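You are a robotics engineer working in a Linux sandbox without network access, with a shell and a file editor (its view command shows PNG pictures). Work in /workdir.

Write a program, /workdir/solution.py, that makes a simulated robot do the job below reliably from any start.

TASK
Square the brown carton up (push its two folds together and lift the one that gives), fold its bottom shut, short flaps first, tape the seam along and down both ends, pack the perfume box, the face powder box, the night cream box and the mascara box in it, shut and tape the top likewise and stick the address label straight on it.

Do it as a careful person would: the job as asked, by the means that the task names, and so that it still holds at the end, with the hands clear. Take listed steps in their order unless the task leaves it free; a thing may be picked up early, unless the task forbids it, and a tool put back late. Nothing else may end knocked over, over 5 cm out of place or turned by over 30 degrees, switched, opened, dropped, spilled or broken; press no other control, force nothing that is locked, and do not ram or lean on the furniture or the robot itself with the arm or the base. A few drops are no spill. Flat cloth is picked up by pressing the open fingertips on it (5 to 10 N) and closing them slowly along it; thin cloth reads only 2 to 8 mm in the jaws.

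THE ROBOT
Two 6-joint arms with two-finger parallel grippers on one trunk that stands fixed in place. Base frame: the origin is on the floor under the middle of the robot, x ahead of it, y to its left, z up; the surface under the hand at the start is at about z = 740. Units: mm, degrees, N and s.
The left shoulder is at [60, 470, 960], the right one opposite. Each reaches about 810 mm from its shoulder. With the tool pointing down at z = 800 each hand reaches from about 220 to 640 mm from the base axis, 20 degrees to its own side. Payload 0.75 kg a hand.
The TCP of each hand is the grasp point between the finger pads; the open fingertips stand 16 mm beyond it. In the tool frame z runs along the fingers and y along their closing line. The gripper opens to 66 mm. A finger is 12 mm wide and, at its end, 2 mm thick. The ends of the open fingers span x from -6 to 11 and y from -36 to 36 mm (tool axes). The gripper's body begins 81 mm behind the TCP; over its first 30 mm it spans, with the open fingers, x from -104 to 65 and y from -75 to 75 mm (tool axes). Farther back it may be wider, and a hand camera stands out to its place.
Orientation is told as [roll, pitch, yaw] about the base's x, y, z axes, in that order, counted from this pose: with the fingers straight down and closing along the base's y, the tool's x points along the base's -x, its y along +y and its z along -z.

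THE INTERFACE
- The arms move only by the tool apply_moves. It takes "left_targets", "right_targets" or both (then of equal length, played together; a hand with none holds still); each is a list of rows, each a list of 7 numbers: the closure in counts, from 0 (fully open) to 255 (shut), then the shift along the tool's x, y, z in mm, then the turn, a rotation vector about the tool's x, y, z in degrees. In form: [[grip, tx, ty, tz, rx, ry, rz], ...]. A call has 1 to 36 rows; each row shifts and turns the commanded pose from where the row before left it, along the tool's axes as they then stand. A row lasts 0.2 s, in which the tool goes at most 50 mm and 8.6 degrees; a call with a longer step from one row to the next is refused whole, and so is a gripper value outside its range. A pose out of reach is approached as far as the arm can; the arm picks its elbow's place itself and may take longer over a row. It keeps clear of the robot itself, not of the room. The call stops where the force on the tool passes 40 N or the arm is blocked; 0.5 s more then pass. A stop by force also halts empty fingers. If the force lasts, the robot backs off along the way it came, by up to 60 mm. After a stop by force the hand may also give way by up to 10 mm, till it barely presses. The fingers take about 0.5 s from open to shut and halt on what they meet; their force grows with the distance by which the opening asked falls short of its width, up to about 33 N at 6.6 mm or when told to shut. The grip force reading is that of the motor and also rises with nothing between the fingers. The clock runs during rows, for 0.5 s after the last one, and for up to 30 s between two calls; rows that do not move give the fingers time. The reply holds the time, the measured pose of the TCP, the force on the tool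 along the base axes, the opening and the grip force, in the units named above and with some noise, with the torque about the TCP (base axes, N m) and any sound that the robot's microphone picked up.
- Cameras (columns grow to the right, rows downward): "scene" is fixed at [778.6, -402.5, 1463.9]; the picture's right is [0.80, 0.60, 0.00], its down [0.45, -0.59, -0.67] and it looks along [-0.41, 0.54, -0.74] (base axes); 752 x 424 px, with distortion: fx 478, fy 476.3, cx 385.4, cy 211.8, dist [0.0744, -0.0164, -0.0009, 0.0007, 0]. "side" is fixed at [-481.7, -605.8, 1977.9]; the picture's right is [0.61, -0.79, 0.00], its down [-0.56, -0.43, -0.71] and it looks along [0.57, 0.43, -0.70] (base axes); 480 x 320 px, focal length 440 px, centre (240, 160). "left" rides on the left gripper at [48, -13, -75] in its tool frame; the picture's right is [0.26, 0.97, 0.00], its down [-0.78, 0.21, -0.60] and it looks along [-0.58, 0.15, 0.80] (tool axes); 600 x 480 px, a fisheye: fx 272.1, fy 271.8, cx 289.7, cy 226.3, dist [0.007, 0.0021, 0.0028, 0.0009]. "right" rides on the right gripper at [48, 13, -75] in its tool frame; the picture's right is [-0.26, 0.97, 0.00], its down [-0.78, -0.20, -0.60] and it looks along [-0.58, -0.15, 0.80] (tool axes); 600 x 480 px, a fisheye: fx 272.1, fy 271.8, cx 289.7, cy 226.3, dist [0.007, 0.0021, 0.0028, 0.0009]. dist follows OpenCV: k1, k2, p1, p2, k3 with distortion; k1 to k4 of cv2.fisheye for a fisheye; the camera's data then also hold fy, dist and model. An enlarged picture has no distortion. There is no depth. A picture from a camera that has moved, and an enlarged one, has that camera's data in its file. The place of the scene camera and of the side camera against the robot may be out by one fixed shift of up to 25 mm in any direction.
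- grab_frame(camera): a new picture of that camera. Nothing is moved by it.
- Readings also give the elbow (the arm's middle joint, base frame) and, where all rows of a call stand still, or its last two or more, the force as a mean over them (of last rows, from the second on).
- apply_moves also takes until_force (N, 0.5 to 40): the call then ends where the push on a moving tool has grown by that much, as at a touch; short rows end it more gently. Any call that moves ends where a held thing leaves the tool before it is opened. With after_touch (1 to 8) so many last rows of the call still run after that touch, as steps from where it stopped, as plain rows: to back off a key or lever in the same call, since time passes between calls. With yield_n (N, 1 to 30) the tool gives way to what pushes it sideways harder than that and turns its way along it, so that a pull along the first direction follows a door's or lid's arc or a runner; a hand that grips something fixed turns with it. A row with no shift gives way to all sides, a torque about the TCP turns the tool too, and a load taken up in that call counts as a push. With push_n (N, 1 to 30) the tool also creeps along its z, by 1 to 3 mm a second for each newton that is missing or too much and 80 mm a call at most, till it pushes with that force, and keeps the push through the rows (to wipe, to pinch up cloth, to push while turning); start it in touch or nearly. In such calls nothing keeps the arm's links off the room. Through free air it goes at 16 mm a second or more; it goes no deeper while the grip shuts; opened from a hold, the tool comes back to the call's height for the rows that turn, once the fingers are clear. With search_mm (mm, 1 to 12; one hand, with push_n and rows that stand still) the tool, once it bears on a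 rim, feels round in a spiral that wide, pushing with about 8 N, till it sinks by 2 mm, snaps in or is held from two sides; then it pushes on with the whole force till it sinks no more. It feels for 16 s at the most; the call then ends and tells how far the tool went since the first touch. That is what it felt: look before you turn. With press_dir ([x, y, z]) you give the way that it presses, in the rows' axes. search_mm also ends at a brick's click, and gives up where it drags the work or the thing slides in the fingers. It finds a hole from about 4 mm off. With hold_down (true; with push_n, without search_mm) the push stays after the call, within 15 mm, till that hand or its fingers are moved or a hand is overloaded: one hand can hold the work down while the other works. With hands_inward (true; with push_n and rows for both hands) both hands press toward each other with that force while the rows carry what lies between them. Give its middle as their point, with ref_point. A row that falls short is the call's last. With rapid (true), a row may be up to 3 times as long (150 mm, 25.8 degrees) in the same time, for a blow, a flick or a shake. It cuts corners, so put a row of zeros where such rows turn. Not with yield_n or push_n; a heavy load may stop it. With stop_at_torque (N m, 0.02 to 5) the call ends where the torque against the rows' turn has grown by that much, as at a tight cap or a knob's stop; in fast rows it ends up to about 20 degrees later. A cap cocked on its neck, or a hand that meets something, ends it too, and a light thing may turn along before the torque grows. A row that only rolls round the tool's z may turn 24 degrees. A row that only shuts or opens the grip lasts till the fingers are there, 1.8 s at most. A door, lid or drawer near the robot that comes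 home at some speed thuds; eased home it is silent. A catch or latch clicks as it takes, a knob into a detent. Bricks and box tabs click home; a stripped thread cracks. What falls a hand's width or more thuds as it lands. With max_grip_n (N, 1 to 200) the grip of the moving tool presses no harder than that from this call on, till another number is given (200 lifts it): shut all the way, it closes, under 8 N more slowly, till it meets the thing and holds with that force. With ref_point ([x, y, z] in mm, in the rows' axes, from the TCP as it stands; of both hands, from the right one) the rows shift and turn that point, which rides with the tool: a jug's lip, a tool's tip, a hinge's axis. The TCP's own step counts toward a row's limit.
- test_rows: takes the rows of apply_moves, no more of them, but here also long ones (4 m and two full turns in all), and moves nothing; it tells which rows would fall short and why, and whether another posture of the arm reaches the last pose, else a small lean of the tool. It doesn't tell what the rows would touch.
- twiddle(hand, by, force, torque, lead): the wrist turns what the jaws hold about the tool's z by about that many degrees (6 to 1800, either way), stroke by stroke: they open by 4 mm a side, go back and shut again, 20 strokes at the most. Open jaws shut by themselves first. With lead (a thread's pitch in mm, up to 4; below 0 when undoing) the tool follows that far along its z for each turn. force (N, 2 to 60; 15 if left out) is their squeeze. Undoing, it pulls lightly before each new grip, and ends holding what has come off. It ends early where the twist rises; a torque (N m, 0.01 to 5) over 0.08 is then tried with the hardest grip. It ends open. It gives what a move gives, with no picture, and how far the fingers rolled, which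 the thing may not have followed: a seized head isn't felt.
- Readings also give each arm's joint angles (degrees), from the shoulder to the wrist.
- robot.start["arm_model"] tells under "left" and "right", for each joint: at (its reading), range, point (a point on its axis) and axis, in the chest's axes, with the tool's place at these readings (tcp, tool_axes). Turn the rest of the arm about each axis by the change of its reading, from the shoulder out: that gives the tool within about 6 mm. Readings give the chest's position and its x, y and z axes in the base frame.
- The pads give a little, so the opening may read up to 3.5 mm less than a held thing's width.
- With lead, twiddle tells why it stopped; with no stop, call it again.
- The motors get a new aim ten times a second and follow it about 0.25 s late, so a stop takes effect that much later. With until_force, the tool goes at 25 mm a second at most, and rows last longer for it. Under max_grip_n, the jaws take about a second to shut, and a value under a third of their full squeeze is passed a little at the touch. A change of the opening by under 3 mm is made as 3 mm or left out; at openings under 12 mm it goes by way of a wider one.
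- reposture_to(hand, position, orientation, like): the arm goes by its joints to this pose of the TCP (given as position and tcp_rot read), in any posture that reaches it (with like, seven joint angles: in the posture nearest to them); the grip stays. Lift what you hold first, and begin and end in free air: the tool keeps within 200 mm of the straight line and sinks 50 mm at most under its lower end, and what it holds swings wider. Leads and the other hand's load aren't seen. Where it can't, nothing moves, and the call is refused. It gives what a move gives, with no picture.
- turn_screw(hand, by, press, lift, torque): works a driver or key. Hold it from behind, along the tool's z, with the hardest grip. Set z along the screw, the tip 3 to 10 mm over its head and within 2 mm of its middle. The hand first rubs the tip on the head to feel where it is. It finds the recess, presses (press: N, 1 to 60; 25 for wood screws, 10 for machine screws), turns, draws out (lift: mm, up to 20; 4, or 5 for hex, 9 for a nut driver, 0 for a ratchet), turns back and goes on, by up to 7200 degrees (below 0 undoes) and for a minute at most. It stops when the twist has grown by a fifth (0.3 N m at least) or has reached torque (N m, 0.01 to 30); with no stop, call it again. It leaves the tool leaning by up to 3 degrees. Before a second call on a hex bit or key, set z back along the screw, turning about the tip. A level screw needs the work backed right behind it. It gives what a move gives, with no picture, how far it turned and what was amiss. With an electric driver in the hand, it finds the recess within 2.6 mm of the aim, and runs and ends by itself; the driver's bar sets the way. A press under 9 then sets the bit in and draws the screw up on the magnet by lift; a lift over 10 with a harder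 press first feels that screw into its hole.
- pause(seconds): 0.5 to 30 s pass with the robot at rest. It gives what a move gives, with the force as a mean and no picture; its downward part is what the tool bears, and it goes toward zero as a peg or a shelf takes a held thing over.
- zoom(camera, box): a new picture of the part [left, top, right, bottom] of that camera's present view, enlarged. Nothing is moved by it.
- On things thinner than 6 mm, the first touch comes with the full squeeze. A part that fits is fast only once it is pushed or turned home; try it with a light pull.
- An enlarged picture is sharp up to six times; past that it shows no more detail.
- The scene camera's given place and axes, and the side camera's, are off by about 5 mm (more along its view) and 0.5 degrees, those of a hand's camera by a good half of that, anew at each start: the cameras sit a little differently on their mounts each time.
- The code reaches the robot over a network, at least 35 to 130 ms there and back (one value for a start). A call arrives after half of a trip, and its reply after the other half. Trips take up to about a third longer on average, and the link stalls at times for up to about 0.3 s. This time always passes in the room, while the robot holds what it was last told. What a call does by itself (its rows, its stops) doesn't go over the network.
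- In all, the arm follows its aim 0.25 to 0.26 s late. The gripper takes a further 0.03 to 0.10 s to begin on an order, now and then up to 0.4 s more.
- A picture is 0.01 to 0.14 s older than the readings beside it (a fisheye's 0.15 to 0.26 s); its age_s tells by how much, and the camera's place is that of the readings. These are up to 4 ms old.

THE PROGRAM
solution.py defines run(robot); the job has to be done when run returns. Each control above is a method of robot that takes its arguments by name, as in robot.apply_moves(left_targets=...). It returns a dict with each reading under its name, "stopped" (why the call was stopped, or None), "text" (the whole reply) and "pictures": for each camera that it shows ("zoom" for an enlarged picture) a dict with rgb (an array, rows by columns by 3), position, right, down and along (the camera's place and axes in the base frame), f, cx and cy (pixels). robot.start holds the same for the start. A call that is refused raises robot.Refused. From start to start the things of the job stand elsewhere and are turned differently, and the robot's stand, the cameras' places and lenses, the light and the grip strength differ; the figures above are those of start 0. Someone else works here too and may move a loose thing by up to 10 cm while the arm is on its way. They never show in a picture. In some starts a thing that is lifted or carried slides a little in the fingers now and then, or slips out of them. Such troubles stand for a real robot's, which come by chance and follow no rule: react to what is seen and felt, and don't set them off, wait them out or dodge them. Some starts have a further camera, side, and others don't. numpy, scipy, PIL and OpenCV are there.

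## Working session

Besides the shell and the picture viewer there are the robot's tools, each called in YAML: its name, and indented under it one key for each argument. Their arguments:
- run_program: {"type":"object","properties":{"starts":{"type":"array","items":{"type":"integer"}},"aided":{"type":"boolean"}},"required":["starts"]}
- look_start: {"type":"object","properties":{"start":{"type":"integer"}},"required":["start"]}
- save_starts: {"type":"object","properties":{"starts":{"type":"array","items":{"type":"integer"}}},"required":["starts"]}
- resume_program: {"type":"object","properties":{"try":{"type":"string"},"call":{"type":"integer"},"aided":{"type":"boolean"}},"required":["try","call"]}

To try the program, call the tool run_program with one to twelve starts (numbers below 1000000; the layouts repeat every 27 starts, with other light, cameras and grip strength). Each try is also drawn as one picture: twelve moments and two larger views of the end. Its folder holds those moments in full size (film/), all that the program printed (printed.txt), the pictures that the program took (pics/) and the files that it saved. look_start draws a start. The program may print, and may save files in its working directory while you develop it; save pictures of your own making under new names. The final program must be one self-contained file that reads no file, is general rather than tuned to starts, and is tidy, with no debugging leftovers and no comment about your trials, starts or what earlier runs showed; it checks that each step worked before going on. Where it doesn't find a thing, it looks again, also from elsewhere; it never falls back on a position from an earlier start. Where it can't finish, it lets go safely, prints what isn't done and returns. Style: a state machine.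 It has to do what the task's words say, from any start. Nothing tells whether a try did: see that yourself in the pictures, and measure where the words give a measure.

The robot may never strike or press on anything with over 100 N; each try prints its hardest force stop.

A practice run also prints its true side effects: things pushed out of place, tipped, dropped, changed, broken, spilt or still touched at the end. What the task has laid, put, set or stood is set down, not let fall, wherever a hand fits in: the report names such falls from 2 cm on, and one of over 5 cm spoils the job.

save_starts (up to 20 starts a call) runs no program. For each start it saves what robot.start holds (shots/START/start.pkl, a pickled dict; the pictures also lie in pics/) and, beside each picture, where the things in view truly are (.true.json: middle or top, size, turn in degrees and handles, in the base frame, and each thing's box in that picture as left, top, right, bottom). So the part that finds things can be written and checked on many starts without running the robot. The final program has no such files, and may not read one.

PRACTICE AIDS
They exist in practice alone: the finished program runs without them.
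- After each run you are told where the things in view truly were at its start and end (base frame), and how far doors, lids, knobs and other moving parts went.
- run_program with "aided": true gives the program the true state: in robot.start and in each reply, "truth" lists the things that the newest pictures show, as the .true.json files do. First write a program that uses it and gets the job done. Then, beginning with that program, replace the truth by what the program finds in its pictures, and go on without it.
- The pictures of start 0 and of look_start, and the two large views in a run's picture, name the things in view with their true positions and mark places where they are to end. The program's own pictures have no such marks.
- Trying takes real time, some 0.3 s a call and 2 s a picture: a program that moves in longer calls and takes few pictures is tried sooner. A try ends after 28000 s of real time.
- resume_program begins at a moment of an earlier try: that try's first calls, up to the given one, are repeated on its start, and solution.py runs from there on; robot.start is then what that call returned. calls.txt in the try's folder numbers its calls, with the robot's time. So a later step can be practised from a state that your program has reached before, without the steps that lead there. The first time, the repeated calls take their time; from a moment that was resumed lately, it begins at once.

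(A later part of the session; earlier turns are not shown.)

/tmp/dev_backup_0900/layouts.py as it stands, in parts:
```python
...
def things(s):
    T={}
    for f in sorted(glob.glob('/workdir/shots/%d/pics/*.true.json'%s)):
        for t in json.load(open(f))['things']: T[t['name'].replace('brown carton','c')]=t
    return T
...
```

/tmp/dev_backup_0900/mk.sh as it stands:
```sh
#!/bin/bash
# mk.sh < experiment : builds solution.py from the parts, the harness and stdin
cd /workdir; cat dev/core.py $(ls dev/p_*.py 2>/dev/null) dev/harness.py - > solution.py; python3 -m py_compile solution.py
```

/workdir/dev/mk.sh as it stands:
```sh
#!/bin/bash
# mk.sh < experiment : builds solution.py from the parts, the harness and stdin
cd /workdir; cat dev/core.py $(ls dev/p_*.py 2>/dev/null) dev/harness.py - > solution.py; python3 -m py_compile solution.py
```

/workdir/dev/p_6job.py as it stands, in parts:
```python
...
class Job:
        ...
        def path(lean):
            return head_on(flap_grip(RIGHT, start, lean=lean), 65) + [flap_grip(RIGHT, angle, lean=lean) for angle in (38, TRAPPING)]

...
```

```bash
cd /workdir; cat dev/p_5ways.py dev/p_5yplan.py
```

```text
# ---------------------------------------------------------------- the hands' ways

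TIP, CORNER = vec(4, 0, 16), vec(-1, 0, 16)      # of the fingertips, in the tool's frame
OPEN, SHUT = 0, 255
RIGHT, FAR, LEFT, NEAR = ALL_FLAPS = range(4)
ON_FLAPS, ON_BOTTOM = 116.0, 47.4      # height of the carton's middle as it stands on the one or the other
LID = LONG_HINGE + CARD      # from the middle up to the face of the shut flaps


def leaning(azimuth, lean):
    """The direction downward that leans so far toward an azimuth."""
    return rot(azimuth * EZ) @ vec(sind(lean), 0, -cosd(lean))


def touch(point, z, x=-EZ, tip=TIP):
    """The tool with its fingertip at a point and its fingers along z."""
    return Pose(point, tool_axes(z, x)) @ Pose(-vec(tip))


def stepped(keys, n):
    """Rows of numbers that go from key to key, in n steps each."""
    return [vec(a) + (vec(b) - vec(a)) * (i + 1) / n for a, b in zip(keys, keys[1:]) for i in range(n)]


BOX_LEANS = 0, 15, 28, 36, 42, 48


def box_grip(box, lean, turn=0.0, shift=None):
    """The tool's pose on a box, in the frame of its foot; fingers that lean toward its x take a long box by its near end."""
    shift = -np.ptp(box.size[:2]) * min(lean / 60, 0.4) if shift is None else shift
    hand = Pose((shift, 0, box.size[2] / 2 + 4), rot(-lean * EY) @ TOOL_DOWN) @ Pose((-4, 0, -10))
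    return Pose(R=rot(turn * EZ)) @ hand


def nudging(arm, box, side, turn, swing):
    """Shut fingers that turn a box by pushing on the end of one of its four sides, in the frame of its foot, and where that leaves it."""
    along, out = np.roll(box.size[:2], side) / 2
    end, heading = np.sign(turn) * (along - 8), bearing(arm, box.place) + swing
    pivot = -(along ** 2 + out ** 2) / 3.5 / end * EX
    hands = []
    for angle in np.linspace(0, turn, 5):
        frame = box.foot @ Pose(R=rot(90 * side * EZ)) @ Pose().turned(angle * EZ, pivot)
        behind = max(-frame.R[:, 1] @ rot(heading * EZ) @ EX, 0)      # there the finger's back meets the upper edge
        point = frame @ vec(end, -out - (4 + 11 * behind if angle else 12), box.size[2] - 10)
        lean = np.interp(distance(arm, point), (600, 680, 700, 725), (10, 32, 40, 49))
        hands.append(box.foot.inv() @ touch(point, leaning(heading, lean)))
    return from_above(hands[0], 45) + hands[1:] + [hands[-1].shifted(30 * EZ)], frame.p


def distance(arm, point):
    """How far a point is from the arm's shoulder, seen from above."""
    return np.linalg.norm(point[:2] - arm.points[1][:2])


def bearing(arm, point):
    """The direction from the arm's shoulder to a point."""
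    return np.degrees(np.arctan2(point[1] - arm.points[1][1], point[0] - arm.points[1][0]))


def from_above(pose, height=60.0):
    return [pose.shifted(height * EZ), pose]


def head_on(pose, *backs):
    return [pose.back(d) for d in backs] + [pose]


def drag_offset(arm, start, end):
    return vec(-26, 97, 0) if arm.side > 0 else -100 * rot(bearing(arm, (start + end) / 2) * EZ) @ EX


def dragging(arm, start, end, offset, lean):
    """A fingertip on the flat carton, this far off its middle at half way, as that goes from one place to another."""
    middle = lying((start + end) / 2, TABLE + 10)
    spot = middle.p + offset
    n = int(max(np.linalg.norm((end - start)[:2]) / 12, abs(end[2] - start[2]) / 6)) + 1
    return [touch(lying(x, TABLE + 10) @ (middle.inv() @ spot), leaning(bearing(arm, spot), lean))
            for x in [start] + stepped([start, end], n)]


FOLD_JAWS = 12.0      # with one finger on the table, the other then meets the right fold at its hinge
FOLD_TIPS = vec(CORNER, (4, FOLD_JAWS / 2 + 2, 16))
SQUARING = [(2, 16, 0, 23, 35), (8, 16, 0, 23, 35), (16, 15, 0.5, 23, 35), (30, 13.5, 2, 27, 35), (45, 10.5, 3.5, 38, 36),
            (60, 8, 4, 40, 39), (75, 6, 4.5, 40, 42), (90, 4, 5.5, 42, 44), (104, 2.5, 7, 45, 46)]
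"""Shear, push along and down, lean of the left and of the right hand."""
OVERBENDING = [(104, 2, 7, 0), (120, 1, 7, 0), (137, 0, 6, 0), (137, 0, 6, 0), (118, 0, 2, 0), (100, 0, 0, 10), (90, 0, 0, 40)]
"""Shear, push along and down, and how far the finger is off the carton."""


def squaring(key, rests=(4.3, 9.2), folds=(170, -170)):
    """Both hands at the flat carton, as the right one lifts its fold; they began at these heights and places."""
    shear, _, _, lean_left, lean_right = key
    lifted = (rot(-shear * EX) - rot(-2 * EX)) @ vec(0, -WIDTH, 0)
    return (touch((0, folds[0], rests[0] + 10 * (sind(lean_left) - sind(23))), leaning(-90, lean_left), -EZ, FOLD_TIPS[0]),
            touch((0, folds[1], rests[1]) + lifted, leaning(90, lean_right), -EX, FOLD_TIPS[1]))


def overbending(key, fold=170):
    """The left hand on the upper wall of the lying carton, whose left fold is at this place."""
    shear, _, _, off = key
    return touch((0, fold - 150 - WIDTH * cosd(shear), 8 + WIDTH * sind(shear) + off), leaning(-90, 32), tip=vec(10, 0, 16))


def round_the_top(fold=170):
    """The left hand from its fold to above the upper wall."""
    below = [touch((0, fold + y, z), leaning(-90, 45), tip=CORNER) for y, z in ((12, 16), (52, 100), (60, 170))]
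    return below + [overbending((104, 0, 0, 25), fold)]


def flap_frame(which, angle):
    """An upper flap in the carton's frame: x along its hinge, y inward, z from the hinge to the free edge."""
    turn = rot(90 * which * EZ)
    return Pose(turn @ vec(0, -(WIDTH, LENGTH)[which % 2] / 2, (LONG_HINGE, SHORT_HINGE)[which % 2]), turn @ rot(-angle * EX))


def flap_grip(which, angle, along=-70.0, lean=50.0, reach=50.0):
    """The tool's pose with a long flap between its fingers."""
    return flap_frame(which, angle) @ Pose((along, -1.7, reach), tool_axes(leaning(0, lean), -EZ))


CREASED, SPRUNG = 33.0, 14.0      # a short flap is first bent this far, and springs back to here
TRAPPING = 65.0      # a long flap at this angle keeps both short ones level
HALF_OPEN = 47.0      # a flap that has been folded down springs back to here


def creasing(which, angle, shear=90.0):
    """The left hand on a short flap, leaning from its own side."""
    side = 1 if which == NEAR else -1
    return flap_grip(which, angle, 10 * side, 13 * side, 56).turned((shear - 90) * EZ, flap_frame(which, 0).p)


def on_flap(which, angle, along, reach, off):
    """A point off an upper flap's outer face."""
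    return flap_frame(which, angle) @ vec(along, -CARD - off, reach)


def into_flap(which, angle, newtons):
    return newtons * flap_frame(which, angle).R[:, 1]


BENDING = [(3, 9), (20, 8), (45, 6), (70, 5)]      # a long flap's angle and the push it takes
FOLDING = [(CREASED, 5), (50, 4.5), (68, 3.5), (90, 2.5), (104, 2.5), (92, 1.5)]      # a short flap's angle and the push it takes


def held_wall(shear):
    """From the middle of the sheared carton to where it would be if it were square, its right wall staying put."""
    return Pose(WIDTH / 2 * (EY - vec(cosd(shear), sind(shear), 0)))


def lifting_grip(angle=0.0):
    """The right hand on the flap by which it stands the carton up."""
    return flap_grip(RIGHT, angle, -35, 45, 56)


def on_far_flap(angle, off=0.0, back=0.0):
    """The left hand, open along the seam, with its far finger on the far flap; it may be moved back along the seam."""
    point = on_flap(FAR, angle, 15, 52, off)
    return touch(point - (back + 33 + 2 * sind(min(angle, 90))) * EX, leaning(-90, 8), -EY)


def on_near_flap(angle, off=0.0):
    point = on_flap(NEAR, angle, -15, np.interp(angle, (50, 90), (52, 43)), off + 3.5)
    return touch(point, leaning(0, 50))


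def on_left_flap(angle, off=0.0):
    point = on_flap(LEFT, angle, 20, 52, off + 2)
    return touch(point, leaning(-115, 38))


def straddling(angle=90.0, along=50.0):
    """The right hand, open, as it pushes the right flap down and lands with a finger on each long flap."""
    point = on_flap(RIGHT, angle, along, 52, 0)
    return touch(point + 18 * EY, leaning(58, 48))


def beside_seam():
    """The right hand, open, on the right flap and out of the gun's way."""
    return touch((10, -59, LID), leaning(84, 58))


def tongs(arm, off=0.0):
    """A hand, open, with both fingertips on a long wall of the carton that stands on its flaps."""
    return touch((-30, arm.side * (WIDTH / 2 + CARD + off), 20), -arm.side * EY, (-0.55, 0, -1))


GUN_GRIP = Pose((47, 0, -11), TOOL_DOWN)      # in the gun's frame
ROLLER, ROLLER_RADIUS, ROLL_RIM = vec(234.2, -32.8, 0), 12.5, vec(120, 80.5, -26)
GUN_LOAD = 0.33, GUN_GRIP.inv() @ vec(132, 12, 0)
ENDS = LENGTH / 2 + CARD + ROLLER_RADIUS      # the roller's middle as it runs on an end wall
TOP = LID + ROLLER_RADIUS      # and on the shut flaps


def slipped(x):
    """The hand's pose on the gun after that has shifted and turned in the fingers."""
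    return GUN_GRIP @ Pose().turned(x[3:], (4, 0, -11)).shifted(x[:3])


def gun_at(s, z, tilt):
    """The gun in the carton's frame, its roller on the seam's line and its handle raised by the tilt.

    At the near end it is swung a little, which keeps the forearm's roll off its stop."""
    axes = np.stack([-vec(cosd(tilt), 0, sind(tilt)), vec(-sind(tilt), 0, cosd(tilt)), EY], 1)
    return Pose((s, 0, z), rot(np.interp(s, (-ENDS - 14, -ENDS, -55), (-5, -2, 0)) * EZ) @ axes) @ Pose(-ROLLER)


def gun_rising(gun, slide):
    """The gun as it is rolled up over the rim of its tape, which keeps its weight off the fingers."""
    return [(gun @ Pose().turned(-80 * t * EX, ROLL_RIM)).shifted(-slide * t * EY) for t in np.linspace(0, 1, 19)]


def gun_aloft(gun):
    """The gun upright and nose down, above the place where it lay."""
    hand = lying(place_of(gun)) @ gun_at(0, 0, 50) @ GUN_GRIP
    return Pose((*np.minimum((gun @ GUN_GRIP.p)[:2], (400, 350)), TABLE + 370), hand.R) @ GUN_GRIP.inv()


LEG = 45.0      # of tape down each end
UP_THE_END = [(-ENDS, LID - depth, 80, *push) for depth, *push in ((LEG, 4, 0), (LEG, 7, 0), (LEG, 7, 0), (28, 7, 2.5), (11, 7, 3))]
ONTO_THE_LID = [(-ENDS, LID + 2, 80, 2, 3), (-ENDS + 2, LID + 20, 80, 0, 3), (-98, LID + 18, 80, 1, 1), (-94, TOP, 80, 2, -4),
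                (-82, TOP, 80, 2, -6)]
ALONG_THE_SEAM = [(s, TOP, tilt, 2, -6) for s, tilt in ((-60, 78), (-35, 74), (-10, 67), (15, 58), (40, 49), (60, 41), (78, 32), (95, 24))]
OVER_THE_EDGE = [(99, TOP, 22, 2, 0), (ENDS + 4, TOP, 20, 1, 0), (ENDS + 3, LID - 6, 20, 0, -1.5), (ENDS, LID - 8, 20, -7, -1.5)]
CUTTING = [(ENDS, LID - LEG, 20, -2, 0), (ENDS + 2, LID - LEG + 3, 45, -2, 0), (ENDS + 8, LID - LEG + 6, 62, -2, 0),
           (ENDS + 40, LID - LEG + 14, 62, 0, 0)]
"""The roller's place along the seam and its height, the gun's tilt, and the roller's push along the seam and upward."""
TAPING = [(-ENDS - 14, LID + 40, 80), (-ENDS - 14, LID - LEG, 80)] + [
    key[:3] for key in UP_THE_END + ONTO_THE_LID + ALONG_THE_SEAM + OVER_THE_EDGE + CUTTING]


def tipping(share):
    """The carton's middle, from where it stood on its flaps to where it lies on its far end."""
    return Pose((0, 0, np.interp(share, (0, 0.25, 0.75, 1), (ON_FLAPS, 160, 160, LENGTH / 2 + CARD))),
                rot(np.interp(share, (0.15, 0.85), (0, 90)) * EY))


def righting(share):
    """The middle of the carton, now with its open end up, from where it lay on one end to where it stands."""
    return Pose((0, 0, np.interp(share, (0, 0.2, 0.6, 0.8, 1), (LENGTH / 2 + CARD, 130, 125, 75, ON_BOTTOM + 2))),
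                rot(np.interp(share, (0.15, 0.85), (-90, 0)) * EY))


def righting_grip(angle=0.0, lean=45.0):
    """The left hand on the flap by which it sets the carton on its bottom."""
    return flap_grip(LEFT, angle, -55, lean, 54) @ Pose(R=rot(180 * EZ))


def spreading(angle, off=0.0):
    """The right hand, shut, inside the right flap."""
    point = on_flap(RIGHT, angle, 0, 52, -CARD - 3 - off)
    return touch(point, leaning(15, 42))


SPREAD, WIDE = -75.0, -37.0      # the long flaps are bent out this far, and spring back to here
FLOOR = 2 * CARD - ON_BOTTOM
PACKING = {"perfume box": (-34, 0, 14), "face powder box": (45, 14, 0), "night cream box": (45, 14, 0), "mascara box": (-34, 0, 14)}
"""Where along the seam each box's pile is; the hand's lean and its shift along the box."""


def packing_grip(box, turn=0.0):
    _, lean, shift = PACKING[box.name]
    return box_grip(box, lean, turn, shift)


LABEL_PLACE = Pose((0, -FLAP / 2, LID), rot(180 * EZ))      # in the carton's frame


def label_grip(lean, azimuth=0.0, roll=1, height=0.0):
    """The right hand with the label's free edge between its fingertips, in the label's frame."""
    return touch((9, 0, height), leaning(180 + azimuth, 90 - lean), roll * rot(azimuth * EZ) @ EY)


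def labelling(azimuth, roll):
    """The right hand as it comes down with the label, lays it on and slides off it."""
    hands = [label_grip(27, azimuth, roll, height) for height in (60, 28, 5)]
    return hands + [hands[-1].back(50)]


def on_label(along, height=0.0):
    """The left hand with both fingertips on the label."""
    return LABEL_PLACE @ touch((along, 0, height), leaning(0, 15), EZ)


# ---------------------------------------------------------------- sharing out the table

def station_work(left, right):
    """Each hand's poses at the station, in its frame, and the balls of the carton and the gun as they move there."""
    poses, things = {left: [], right: []}, []
    for middle, wide in ((Pose(ON_FLAPS * EZ), 0), (Pose(ON_BOTTOM * EZ), WIDE)):
        guns = [middle @ gun_at(*key) for key in TAPING[::2] + TAPING[-4:]]
        poses[left] += [gun @ GUN_GRIP for gun in guns]
        poses[left] += [middle @ p for p in (creasing(FAR, 0), on_far_flap(SPRUNG, 25), on_far_flap(108), on_left_flap(wide, 25), on_left_flap(90))]
        poses[right] += [middle @ p for p in (on_near_flap(0, 25), on_near_flap(108), straddling(), beside_seam(),
                                              flap_grip(RIGHT, wide, lean=60), flap_grip(RIGHT, TRAPPING, lean=60))]
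        things += carton_blocks(middle, up=(2 * wide, 0, 2 * wide, 0), down=(90 * bool(wide),) * 4)
        things += [block for gun in guns for block in gun_blocks(gun)]
    poses[left] += [tipping(0) @ tongs(left, 15), righting(1) @ righting_grip(SPREAD)]
    poses[right] += [tipping(0) @ tongs(right, 15), tipping(0) @ lifting_grip(), righting(1) @ spreading(0), righting(1) @ spreading(SPREAD)]
    return poses, balls_of(things)


def turning_work(left, right):
    """The same for turning the carton over."""
    shares = np.linspace(0.5, 1, 5)
    poses = {arm: [tipping(share) @ tongs(arm, 15) for share in shares] for arm in (left, right)}
    poses[left].append(righting(0) @ righting_grip())
    return poses, balls_of([block for share in shares for block in carton_blocks(tipping(share), up=(90,) * 4)])


def squaring_work(left, right):
    """The same for squaring the carton and taking it up, in the frame of the flat carton."""
    poses = dict(zip((left, right), map(list, zip(*[squaring(key, folds=(178, -178)) for key in SQUARING]))))
    poses[left] += round_the_top()
    poses[right] += [lying_middle(Pose((x, 0, 0)), 90) @ lifting_grip() for x in (-45, 0)]
    return poses, balls_of(flat_carton(Pose()) + flat_carton(Pose(), 135))


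class Work:
    """What a piece of work sweeps, to be tried at several places."""

    def __init__(self, poses, balls):
        self.poses = poses
        self.balls = thinned(np.vstack([balls] + [swept(p, 30) for p in poses.values()]))

    def at(self, place):
        return placed(lying(place), self.balls)

    def slack(self, place):
        frame = lying(place)
        return min(arm.slack(frame @ pose) for arm, poses in self.poses.items() for pose in poses)


class Plan:
    """Where the carton is squared, where it is packed, how it gets there and where the boxes wait."""

    def __init__(self, rig, room, edge, flat, gun):
        self.rig, self.room, self.edge = rig, room, edge
        packing, opening_up, turning = (Work(*work(*rig.arms)) for work in (station_work, squaring_work, turning_work))
        self.station = self.best(product(range(375, 490, 10), range(30, 200, 15), range(14, 33, 2)), (395, 90, 24),
                                 lambda x: self.station_margins(x, packing))
        self.square = self.best(product(range(400, 550, 10), range(-15, 125, 15), range(-20, 21, 5)), (490, 40, 0),
                                lambda x: self.square_margins(x, opening_up))
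        self.turning = self.best(product(range(400, 520, 10), range(0, 150, 15), range(0, 31, 6)), self.station,
                                 lambda x: self.turning_margins(x, turning))
        self.open_carton = Group(carton_blocks(lying(self.station, TABLE + ON_BOTTOM), up=(WIDE, 0, WIDE, 0)))
        stops = self.drag_stops(flat)
        hands = [hand for arm in rig.arms for leg in zip(stops, stops[1:]) for hand in dragging(arm, *leg, drag_offset(arm, *leg), 13)]
        self.busy = np.vstack([packing.at(self.station), opening_up.at(self.square), turning.at(self.turning),
                               self.gun_sweep(gun, self.slide(gun)), self.drag_sweep(stops), swept(hands)])
        self.busy = self.busy[self.busy[:, 2] - self.busy[:, 3] < TABLE + 70]

    @staticmethod
    def best(places, liked, margins):
        """The place whose least margin is greatest, and that lies near the one liked."""
        def cost(x):
            return 0.04 * np.linalg.norm((vec(x) - liked) * (1, 1, 3))

        best, worth = None, -np.inf
        for place in sorted(places, key=cost):
            least = 15.0
            for margin in margins(vec(place)):
                least = min(least, margin)
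                if least - cost(place) <= worth:
                    break
            else:
                best, worth = vec(place), least - cost(place)
        print("   best", best, vec(list(margins(best))).round(), Room.worst)  # DEV
        return best

    def station_margins(self, place, packing):
        left = self.rig.left
        near, far = (lying(place, TABLE + z) @ gun_at(*key[:3]) @ GUN_GRIP for z, key in ((ON_BOTTOM, UP_THE_END[0]), (ON_FLAPS, CUTTING[0])))
        yield place[0] - self.edge - 55
        yield 540 - np.hypot(*left.wrist(far)[:2]) - 0.2 * (105 - place[1])      # farther out the shoulder does not lift the gun
        yield max([3 * (172 - q[3] % 360 + min(left.offset[3], 0)) for q in left.postures(near) if q[4] > 0] + [-99])
        yield packing.slack(place) - 5
        yield self.room.free(packing.at(place))

    def square_margins(self, place, work):
        yield place[0] - self.edge - 95
        yield work.slack(place) - 20
        yield self.room.free(work.at(place))
        hand = lying_middle(lying(place), 85) @ held_wall(85) @ lifting_grip()
        yield 15 if self.rig.right.entries(dense([hand.shifted((-45, 0, 50)), hand.shifted(-45 * EX), hand, hand.shifted(130 * EZ)])) else -30

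    def turning_margins(self, place, work):
        yield place[0] - self.edge - 110
        yield work.slack(place) - 10
        yield self.room.free(work.at(place))

    def slide(self, gun):
        """How far the gun has to be drawn away from the wall as it is raised."""
        return next((s for s in range(60, 220, 20) if gap(self.room.blocks["wall"], self.gun_sweep(gun, s)) > 20), 220)

    @staticmethod
    def gun_sweep(gun, slide):
        poses = gun_rising(gun, slide)
        poses = poses[::3] + sample(poses[-1], [gun_aloft(gun)], 40, 15)
        return np.vstack([swept([p @ GUN_GRIP for p in poses], 66)] + [balls_of(gun_blocks(p)) for p in poses])

    @staticmethod
    def drag_sweep(stops):
        rim = shell(-116, 116, -172, 172, 10, 10, 15)
        rim = rim[(np.abs(rim[:, :2]) > (115, 171)).any(1)]
        return np.vstack([placed(lying(x), rim) for a, b in zip(stops, stops[1:])
                          for x in stepped([a, b], int(np.abs((b - a) * (1, 1, 3)).max() / 12) + 1)])

    def drag_stops(self, flat):
        """The places by way of which the flat carton gets to where it is squared."""
        goal = vec(*self.square[:2], flat[2] + wrap(self.square[2] - flat[2]))

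        def by_way_of(p):
            return [flat, vec(*p, flat[2]), vec(*p, goal[2]), goal]

        ways = [[flat, goal]] + [by_way_of(p) for p in product(np.arange(self.edge + 70, 560, 20), range(-80, 171, 25))]
        way = max(ways, key=lambda way: min(self.room.free(self.drag_sweep(way), ("table", "carton")), 12)
                  - 0.02 * np.linalg.norm(np.diff(way, axis=0)[:, :2], axis=1).sum() - 0.3 * len(way))
        return [flat] + [stop for a, b in zip(way, way[1:]) for stop in stepped([a, b], int(abs(b[2] - a[2]) / 60) + 1)]

    def hand_room(self, box, grip, *things):
        """How much room the left hand has for this grip on a box, with these things in place of the carton."""
        hand = box.foot @ grip
        balls = swept(head_on(hand, 45), 66)
        bent = max([q[4] - 10 for q in self.rig.left.postures(hand) if abs(q[5]) < 160] + [-99])
        return min(bent, self.rig.left.slack(hand) - 15, self.room.free(balls, (box.name, "table", "carton")),
                   *[gap(thing, balls) - 8 for thing in things])

    def packing_room(self, box):
        return max(self.hand_room(box, packing_grip(box, turn), self.open_carton) for turn in box.turns)

    def waiting_room(self, box, *grips):
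        """By how much a box keeps out of the work, and leaves room to pack it and for these other grips."""
        yield corners([box])[:, 0].min() - self.edge - 5
        yield self.rig.left.slack(box.foot @ box_grip(box, 0)) - 25
        yield gap(box, self.busy)
        yield self.room.free(balls_of([box]), (box.name, "table", "carton")) - 8
        yield self.packing_room(box)
        yield from (self.hand_room(box, grip) for grip in grips)

    def waiting_place(self, box, grip):
        places = [(x, y, bearing(self.rig.left, (x, y)) + turn)
                  for x, y, turn in product(range(250, 660, 15), range(120, 640, 15), (0, -40, 40, -80, 80))]
        return box.at(self.best(places, (330, 450, 0), lambda x: self.waiting_room(box.at(x), grip)))
```

```bash
cd /workdir; cat dev/p_2room.py; cat dev/stubs.py dev/mj.sh dev/mockjob.py
```

```text
# ---------------------------------------------------------------- keeping clear

def shell(x0, x1, y0, y1, z0, z1, pitch=22.0):
    """Points all over the faces of a block, as balls of no size."""
    axes = [np.linspace(a, b, int(np.ceil((b - a) / pitch)) + 1) for a, b in ((x0, x1), (y0, y1), (z0, z1))]
    grid = np.stack(np.meshgrid(*axes, indexing="ij"), -1).reshape(-1, 3)
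    grid = grid[((grid == grid.min(0)) | (grid == grid.max(0))).any(1)]
    return np.c_[grid, np.zeros(len(grid))]


PALM = np.vstack([shell(-24, 28, -75, 75, -111, -77), shell(20, 68, -28, 28, -98, -72),
                  shell(-104, -44, -22, 22, -152, -105), shell(-44, -20, -22, 22, -105, -85),
                  [[0, 0, -135, 32], [0, 0, -165, 32], [0, 0, -200, 38]]])


def fingers(width):
    """Balls along the edges of both fingers at this opening."""
    balls = []
    for t in np.linspace(0, 1, 5):
        for x in (-1 - 24 * t, 10 + 20 * t):
            for y in (width / 2, width / 2 + 2 + 26 * t):
                balls += [[x, y, 16 - 76 * t, 0], [x, -y, 16 - 76 * t, 0]]
    return vec(balls)


class Block:
    """A box in the room: its middle pose and its size."""

    def __init__(self, pose, size):
        self.pose, self.size = pose, vec(size)

    def distance(self, points):
        d = np.abs((points - self.pose.p) @ self.pose.R) - self.size / 2
        return np.linalg.norm(np.maximum(d, 0), axis=-1) + np.minimum(d.max(-1), 0)


class Group:
    """Blocks taken as one thing."""

    def __init__(self, blocks):
        self.blocks = blocks

    def distance(self, points):
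        return np.min([block.distance(points) for block in self.blocks], 0)


def placed(pose, balls):
    return np.c_[pose @ balls[:, :3], balls[:, 3]]


def balls_of(blocks):
    return np.vstack([placed(b.pose, shell(*np.outer(b.size, (-0.5, 0.5)).ravel())) for b in blocks])


def swept(poses, width=0.0):
    """Balls of the hand at all these poses."""
    hand = np.vstack([PALM, fingers(width)])
    return np.vstack([placed(pose, hand) for pose in poses])


def thinned(balls, pitch=12.0):
    return balls[np.unique(np.round(balls / pitch), axis=0, return_index=True)[1]]


def gap(thing, balls):
    return (thing.distance(balls[:, :3]) - balls[:, 3]).min()


class Room:
    """What the arms have to keep clear of, and ways round it."""

    def __init__(self, rig):
        self.rig = rig
        self.blocks = {"table": Block(Pose((700, 0, TABLE - 50)), (1000, 3000, 100)),
                       "deck": Block(Pose((-122, 0, 738)), (600, 3000, 200))}
        self.carried = {arm: np.zeros((0, 4)) for arm in rig.arms}
        self.random = np.random.default_rng(0)

    def body(self, arm, q, width=None):
        """The arm, its hand and what it carries, as balls (x, y, z, radius)."""
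        pose, joints, _ = arm.chain(q)
        width = (66 if arm.grip < 200 else arm.width) if width is None else width
        hand = np.vstack([PALM, fingers(width), self.carried[arm]])
        t = np.linspace(0, 1, 8)[:, None]
        links = np.vstack([joints[1] + (joints[2] - joints[1]) * t[4:], joints[2] + (joints[4] - joints[2]) * t])
        return np.vstack([placed(pose, hand), np.c_[links, np.full(len(links), 36.0)]])

    def gaps(self, arm, q, width=None, other=None, but=()):
        """The distance from the arm at these joint angles to each thing, and to the balls of the other arm."""
        balls = self.body(arm, q, width)
        gaps = {name: gap(block, balls) for name, block in self.blocks.items() if name not in but}
        if other is not None:
            gaps["other arm"] = (cdist(balls[:, :3], other[:, :3]) - balls[:, 3:] - other[:, 3]).min() - 8
        return gaps

    def free(self, balls, but=("table",)):
        """The least distance from these balls to a thing."""
        Room.worst = min((gap(block, balls), name) for name, block in self.blocks.items() if name not in but)[1]  # DEV
        return min(gap(block, balls) for name, block in self.blocks.items() if name not in but)

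    def partner(self, arm):
        other = self.rig.right if arm is self.rig.left else self.rig.left
        return self.body(other, other.q_goal)

    def clearance(self, arm, qs, width=None, other=None, but=()):
        return min(min(self.gaps(arm, q, width, other, but).values()) for q in qs)

    def route(self, arm, goal, width=None, margin=30.0):
        """Joint angles to pass on a free way to the goal."""
        other, start = self.partner(arm), arm.q_goal
        ends = [self.gaps(arm, q, width, other) for q in (start, goal)]

        def free(q):
            away = [np.abs(q - end).max() for end in (start, goal)]
            gaps = self.gaps(arm, q, width, other)
            wide_berth = min(gaps.values()) - 40 if len(self.carried[arm]) else gaps["other arm"]
            if abs(q[4]) < STRETCHED + 2 and wide_berth < 110 and away[0] > 15:      # a change of posture would be refused
                return False
            return all(d >= min(margin, *(e[name] - 4 + 0.4 * a for e, a in zip(ends, away))) for name, d in gaps.items())

        def joined(a, b):
            n = int(np.abs((b - a) * (1, 1, 1, 0.5, 0.5, 0.3)).sum() / 2.5) + 2
            return all(free(a + t * (b - a)) for t in self.random.permutation(np.linspace(0, 1, n)))

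        if len(self.carried[arm]):      # a straight line tilts the load least
            line = arm.follow(dense([arm.fk(start), arm.fk(goal)], 20), start)
            if line is not None and np.abs(line[-1] - goal).max() < 5 and np.abs(line[:, 4]).min() > STRETCHED and all(map(free, line)):
                return [*line[4:-2:4], goal]
        if joined(start, goal):
            return [goal]
        trees = [[start]], [[goal]]
        for attempt in range(600):
            spread = vec(20, 25, 25, 30, 30, 30) * min(1.5, 0.3 + attempt / 60)
            q = start + self.random.random() * (goal - start) + spread * self.random.normal(size=6)
            q = np.clip(q, arm.limits[:, 0] + 8, arm.limits[:, 1] - 8)
            tcp = arm.fk(q).p
            if not (150 < tcp[0] < 680 and tcp[2] < 1300 and abs(q[0]) < 85 and free(q)):
                continue
            links = []
            for tree in trees:
                near = sorted(tree, key=lambda way: np.abs(way[-1] - q).sum())[:3]
                links.append(next((way for way in near if joined(way[-1], q)), None))
            if links[0] and links[1]:
                return links[0][1:] + [q] + links[1][::-1]
            for tree, way in zip(trees, links):
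                if way:
                    tree.append(way + [q])
        raise Trouble("no free way for the %s arm" % arm.name)

    def travel(self, arm, q, grip=None):
        """Take the arm to these joint angles without touching anything."""
        for tries_left in (2, 1, 0):
            try:
                for stop in self.route(arm, q, None if grip is None else 66):
                    self.rig.swing(arm, stop, grip)
                return
            except Stopped as why:
                print("travel", arm.name, why, arm.q, stop)  # DEV
                if not tries_left:
                    raise

    def choose(self, arm, paths, width=None, but=(), enough=15.0):
        """Of several paths, the first that is clear enough, or the clearest: (its number, joint angles, clearance)."""
        best = None
        for rank, ways in enumerate(paths):
            if not all(arm.slack(pose) > 8 for pose in ways):
                continue
            for qs in arm.entries(dense(ways)):
                room = self.clearance(arm, qs, width, None, but)
                score = min(room, enough) - 0.3 * rank - 0.004 * np.abs(qs[0] - arm.q_goal).sum() - 2 * (qs[0, 4] < 0)
                if best is None or score > best[0]:
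                    best = score, rank, qs, room
            if best and best[3] > enough - 0.3 * rank:
                break
        if best is None:
            raise Trouble("the %s arm has no posture for its way" % arm.name)
        return best[1:]

    def enter(self, arm, paths, grip, but=("carton", "table")):
        """Go to the beginning of the best of these paths; returns its number."""
        rank, qs, room = self.choose(arm, paths, None if grip is None else 66 * (1 - grip / 255), but)
        print("   enter", arm.name, rank, qs[0].round(), qs[-1].round(), round(room))  # DEV
        if room < -4:
            raise Trouble("no room for the %s hand" % arm.name)
        self.travel(arm, qs[0], grip)
        return rank
_sag=Arm.sag; Arm.sag=lambda s,q,push=None:_sag(s,q)
labelrep=lambda *a:None
fit_label=lambda s,g,*a:(vec(g),1,0)
Job.has_gun=lambda s:True
_note=Rig.note
def _n(s,r): s.heard.update(['rip','snap']); return _note(s,r)
Rig.note=_n
import itertools; _e=itertools.cycle((-13,0,0)); flap_edges=lambda *a:vec(-30,30)+next(_e)
tape_shown=lambda *a:np.ones(20,bool)
def _n(s,r): s.heard.update(['rip']); return _note(s,r)
Rig.note=_n
_ch=Room.choose
def ch(s,arm,paths,width=None,but=(),enough=15.):
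    r=_ch(s,arm,paths,width,but,enough)
    if r[2]<8: print('    tight',min((round(v),k) for q in r[1] for k,v in s.gaps(arm,q,width,None,but).items()))
    return r
Room.choose=ch

_tb=Job.turn_box
def tb(s,arm,box,turn):
    s.search_box=lambda n:s.note_box(box.at(box.place+(-8,-6,np.clip(turn,-.4*box.period,.4*box.period)*.7))); print('turn_box:',box.name,arm.name,turn); _tb(s,arm,box,turn)
Job.turn_box=tb
#!/bin/bash
# mj.sh run... : mock the current solution.py (checks that need physics are disabled); full output in /tmp/mock/RUN.txt
cd /workdir; mkdir -p /tmp/mock; cp solution.py /tmp/keep.py; sed -i 's/^\( *\)raise Trouble("\(the carton did not give\|a finger has\).*/\1pass/; s/if not 5 < closer < 24:/if False:/' solution.py
printf '%s\n' "$@" | OMP_NUM_THREADS=1 xargs -P2 -I{} sh -c "timeout ${T:-500} python3 -u dev/mockjob.py {} > /tmp/mock/{}.txt 2>&1"; cp /tmp/keep.py solution.py
for r in "$@"; do echo "-- $r"; awk '/^== /{s=$2} /^== end/{print} /tight/{printf "%s%s;", s,$0} /^[a-z_]+: |Error|^  File/{print}' /tmp/mock/$r.txt | tr -s ' ' | cut -c1-420 | head -12; done
"""mock the job from a recorded survey with perception stubbed"""
import sys,os; sys.path.insert(0,'/workdir/dev'); import mock,time,pickle,numpy as np; os.makedirs('/tmp/mock',exist_ok=True); os.chdir('/tmp/mock')
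run=sys.argv[1]; n=int(run.split('start')[1])%27
M=mock.load(); G=M.__getitem__; r=mock.Mock(M,n); vec=G('vec')
O={}; exec(open('/workdir/dev/ol.py').read(),O); S,A=O['shots'](run,'survey')
flat=vec(list(map(float,[l for l in open('/workdir/runs/%s/printed.txt'%run) if l.startswith('flat')][0].split('[')[1].split(']')[0].split())))
def before(j):
    j.flat=flat; j.sights=S; j.room.blocks.update(things=None,poster=None); j.find_things(); j.state='clear'
    G('Box').fitted=lambda b,s:(b,1); M['packrep']=lambda *a:None; M['find_flat']=lambda s:(j.flat,0,1); M['turn_to_slit']=lambda s,p:p
    M['fit']=lambda s,shape,g,*a,**k:(vec(g),1,vec(g)*0); M['Sight']=lambda p,a:None
    G('Job').check_held=lambda *a:None; G('Job').check_flap=G('Job').check_gun=lambda *a:None
    exec(open('/workdir/dev/stubs.py').read(),M)
M['before']=before; M['snapshot']=lambda j:None; M['gunrep']=M['tell']=M['report']=M['check_carton']=lambda *a,**k:None; M['szoom']=lambda *a:None; M['after']=M['after'] if os.environ.get('AFTER') else lambda j:None; M['run'](r)
```

```bash
cd /workdir; (echo "END='drag'"; cat dev/std.txt) | dev/mk.sh; dev/mj.sh 111_start69; cat /tmp/mock/111_start69.txt | cut -c1-200 | head -60; python3 -c "
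import sys; sys.path.insert(0,'dev')
from layouts import things
for t in things(15).items(): print(t)
" 2>&1 | tail -30 | cut -c1-250
```

```text
-- 111_start69
turn_box: mascara box right 60.58212103570767
clear tight (1, 'feeder');clear tight (-5, 'feeder');clear: no room for the right hand
clear tight (-5, 'feeder');clear: no room for the right hand
clear tight (-5, 'feeder');clear: no room for the right hand
clear tight (-5, 'feeder');clear: no room for the right hand
== end at done (call 60, 79 s) 8 to do
tape gun [428.5 393.7   0.5] 0.83
label [ 616.4 -236.2  180.3] 0.6
perfume box [370.2 261.7  31.8] 0.92
night cream box [534.2 296.9  34.5] 0.84
face powder box [ 448.5 -280.7   39.8] 0.67
mascara box [ 666.6 -120.1  149.4] 0.74
   best [395. 105.  24.] [24. 19. 17. 22. 20.] gun
   best [500.  30.  -5.] [89. 35. 16. 15.] deck
   best [450.  75.   6.] [24. 33. 26.] gun
== clear (call 0, 0 s)
   enter left 0 [ 20.  37.  74.  -0.  70. -35.] [ 20.  45.  77.  -0.  58. -35.] 27
   box night cream box [0. 0. 0.] 1
   best [370.  480.    1.8] [ 23. 223.  36.  42.  26.  22.] gun
   enter left 0 [ -2.  11. 128.   0.  41.  -0.] [ -2.  19. 129.   0.  33.  -0.] 50
== clear (call 20, 27 s)
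   enter left 0 [ 33.  14. 111.   0.  54.  65.] [ 33.  26. 115.   0.  39.  65.] 67
   box perfume box [0. 0. 0.] 1
   best [445.  555.   12.5] [ 80. 164.  14.  17.  14.  17.] wall
   enter left 0 [-12.  23. 108.   0.  49.  -0.] [-12.  29. 109.   0.  42.  -0.] 17
== clear (call 34, 45 s)
turn_box: mascara box right 60.58212103570767
    tight (1, 'feeder')
   enter right 0 [34. 58. 54. -6. 27.  9.] [30. 57. 52. -0. 45.  0.] 1
   box mascara box [0. 0. 0.] 1
== clear (call 44, 63 s)
    tight (-5, 'feeder')
   enter right 4 [ 35.  46.  64. -15.  45.  32.] [ 34.  63.  46. -14.  45.  29.] -5
clear: no room for the right hand
== back_off (call 45, 63 s)
== clear (call 48, 66 s)
    tight (-5, 'feeder')
   enter right 4 [ 35.  46.  64. -15.  45.  32.] [ 34.  63.  46. -14.  45.  29.] -5
clear: no room for the right hand
== back_off (call 49, 67 s)
== clear (call 52, 70 s)
    tight (-5, 'feeder')
   enter right 4 [ 35.  46.  64. -15.  45.  32.] [ 34.  63.  46. -14.  45.  29.] -5
clear: no room for the right hand
== back_off (call 53, 71 s)
== clear (call 55, 73 s)
    tight (-5, 'feeder')
   enter right 4 [ 35.  46.  64. -15.  45.  32.] [ 34.  63.  46. -14.  45.  29.] -5
clear: no room for the right hand
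== back_off (call 56, 74 s)
== give_up (call 57, 74 s)
== finish (call 58, 75 s)
== end at done (call 60, 79 s) 8 to do
--------------------------------------------------------------------------------------------------------------------------------------------------------------------------------------------------------
('perfume box', {'name': 'perfume box', 'centre': [373.0, 262.0, 757.0], 'size': [46.0, 80.0, 34.0], 'yaw': 121.0, 'tilt': 0, 'foot_top_z': [740.0, 774.0], 'box': [129, 248, 175, 286]})
('c inside', {'name': 'brown carton inside', 'top': [455.0, 105.0, 813.0], 'size': [188.0, 128.0], 'yaw': -90.0})
('face powder box', {'name': 'face powder box', 'centre': [445.0, -283.0, 752.0], 'size': [54.0, 54.0, 24.0], 'yaw': -140.0, 'tilt': 0, 'foot_top_z': [740.0, 764.0], 'box': [306, 119, 329, 143]})
('night cream box', {'name': 'night cream box', 'centre': [537.0, 294.0, 758.0], 'size': [50.0, 50.0, 36.0], 'yaw': 123.0, 'tilt': 0, 'foot_top_z': [740.0, 776.0], 'box': [98, 205, 122, 235]})
('mascara box', {'name': 'mascara box', 'centre': [665.0, -125.0, 751.0], 'size': [24.0, 85.0, 22.0], 'yaw': -121.0, 'tilt': 0, 'foot_top_z': [740.0, 762.0], 'box': [218, 94, 228, 122]})
('address label', {'name': 'address label', 'centre': [613.0, -240.0, 815.0], 'size': [60.0, 40.0, 0.0], 'yaw': -90.0, 'tilt': 0, 'foot_top_z': [815.0, 816.0], 'box': [255, 76, 281, 94]})
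('hook rack sign', {'name': 'hook rack sign', 'centre': [445.0, -625.0, 766.0], 'size': [268.0, 17.0, 52.0], 'yaw': -90.0, 'tilt': 0, 'foot_top_z': [740.0, 792.0], 'box': [369, 53, 433, 102]})
('notched bar', {'name': 'notched bar', 'centre': [380.0, -625.0, 749.0], 'size': [268.0, 17.0, 18.0], 'yaw': -90.0, 'tilt': 0, 'foot_top_z': [740.0, 758.0], 'box': [386, 71, 450, 115]})
('c left bottom flap', {'name': 'brown carton left bottom flap', 'centre': [418.0, 135.0, 748.0], 'handles': [[390.0, 113.0, 749.0]], 'moves': 'turns', 'axis': [0.0, -1.0, 0.03], 'pivot': [453.0, 135.0, 748.0], 'now': 0.0, 'shut_open': [90.0, 0.0], '
('saddle hook', {'name': 'saddle hook', 'centre': [456.0, -915.0, 771.0], 'size': [16.0, 71.0, 22.0], 'yaw': -90.0, 'tilt': 3, 'foot_top_z': [758.0, 783.0], 'box': [451, 26, 471, 42]})
('c front bottom flap', {'name': 'brown carton front bottom flap', 'centre': [414.0, 105.0, 742.0], 'handles': [[386.0, 137.0, 742.0]], 'moves': 'turns', 'axis': [0.0, 1.0, 0.0], 'pivot': [449.0, 105.0, 742.0], 'now': 0.0, 'shut_open': [90.0, 0.0], '
('c left wall', {'name': 'brown carton left wall', 'centre': [495.0, 135.0, 748.0], 'moves': 'turns', 'axis': [-1.0, 0.0, 0.0], 'pivot': [495.0, 65.0, 749.0], 'now': 2.0, 'shut_open': [90.0, 0.0], 'box': [140, 172, 208, 228]})
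('hook holder', {'name': 'hook holder', 'centre': [478.0, -870.0, 760.0], 'size': [130.0, 55.0, 40.0], 'yaw': -90.0, 'tilt': 0, 'foot_top_z': [740.0, 780.0], 'box': [424, 26, 463, 57]})
('hook rack base', {'name': 'hook rack base', 'centre': [565.0, -625.0, 751.0], 'size': [290.0, 120.0, 22.0], 'yaw': -90.0, 'tilt': 0, 'foot_top_z': [740.0, 762.0], 'box': [325, 31, 417, 90]})
```

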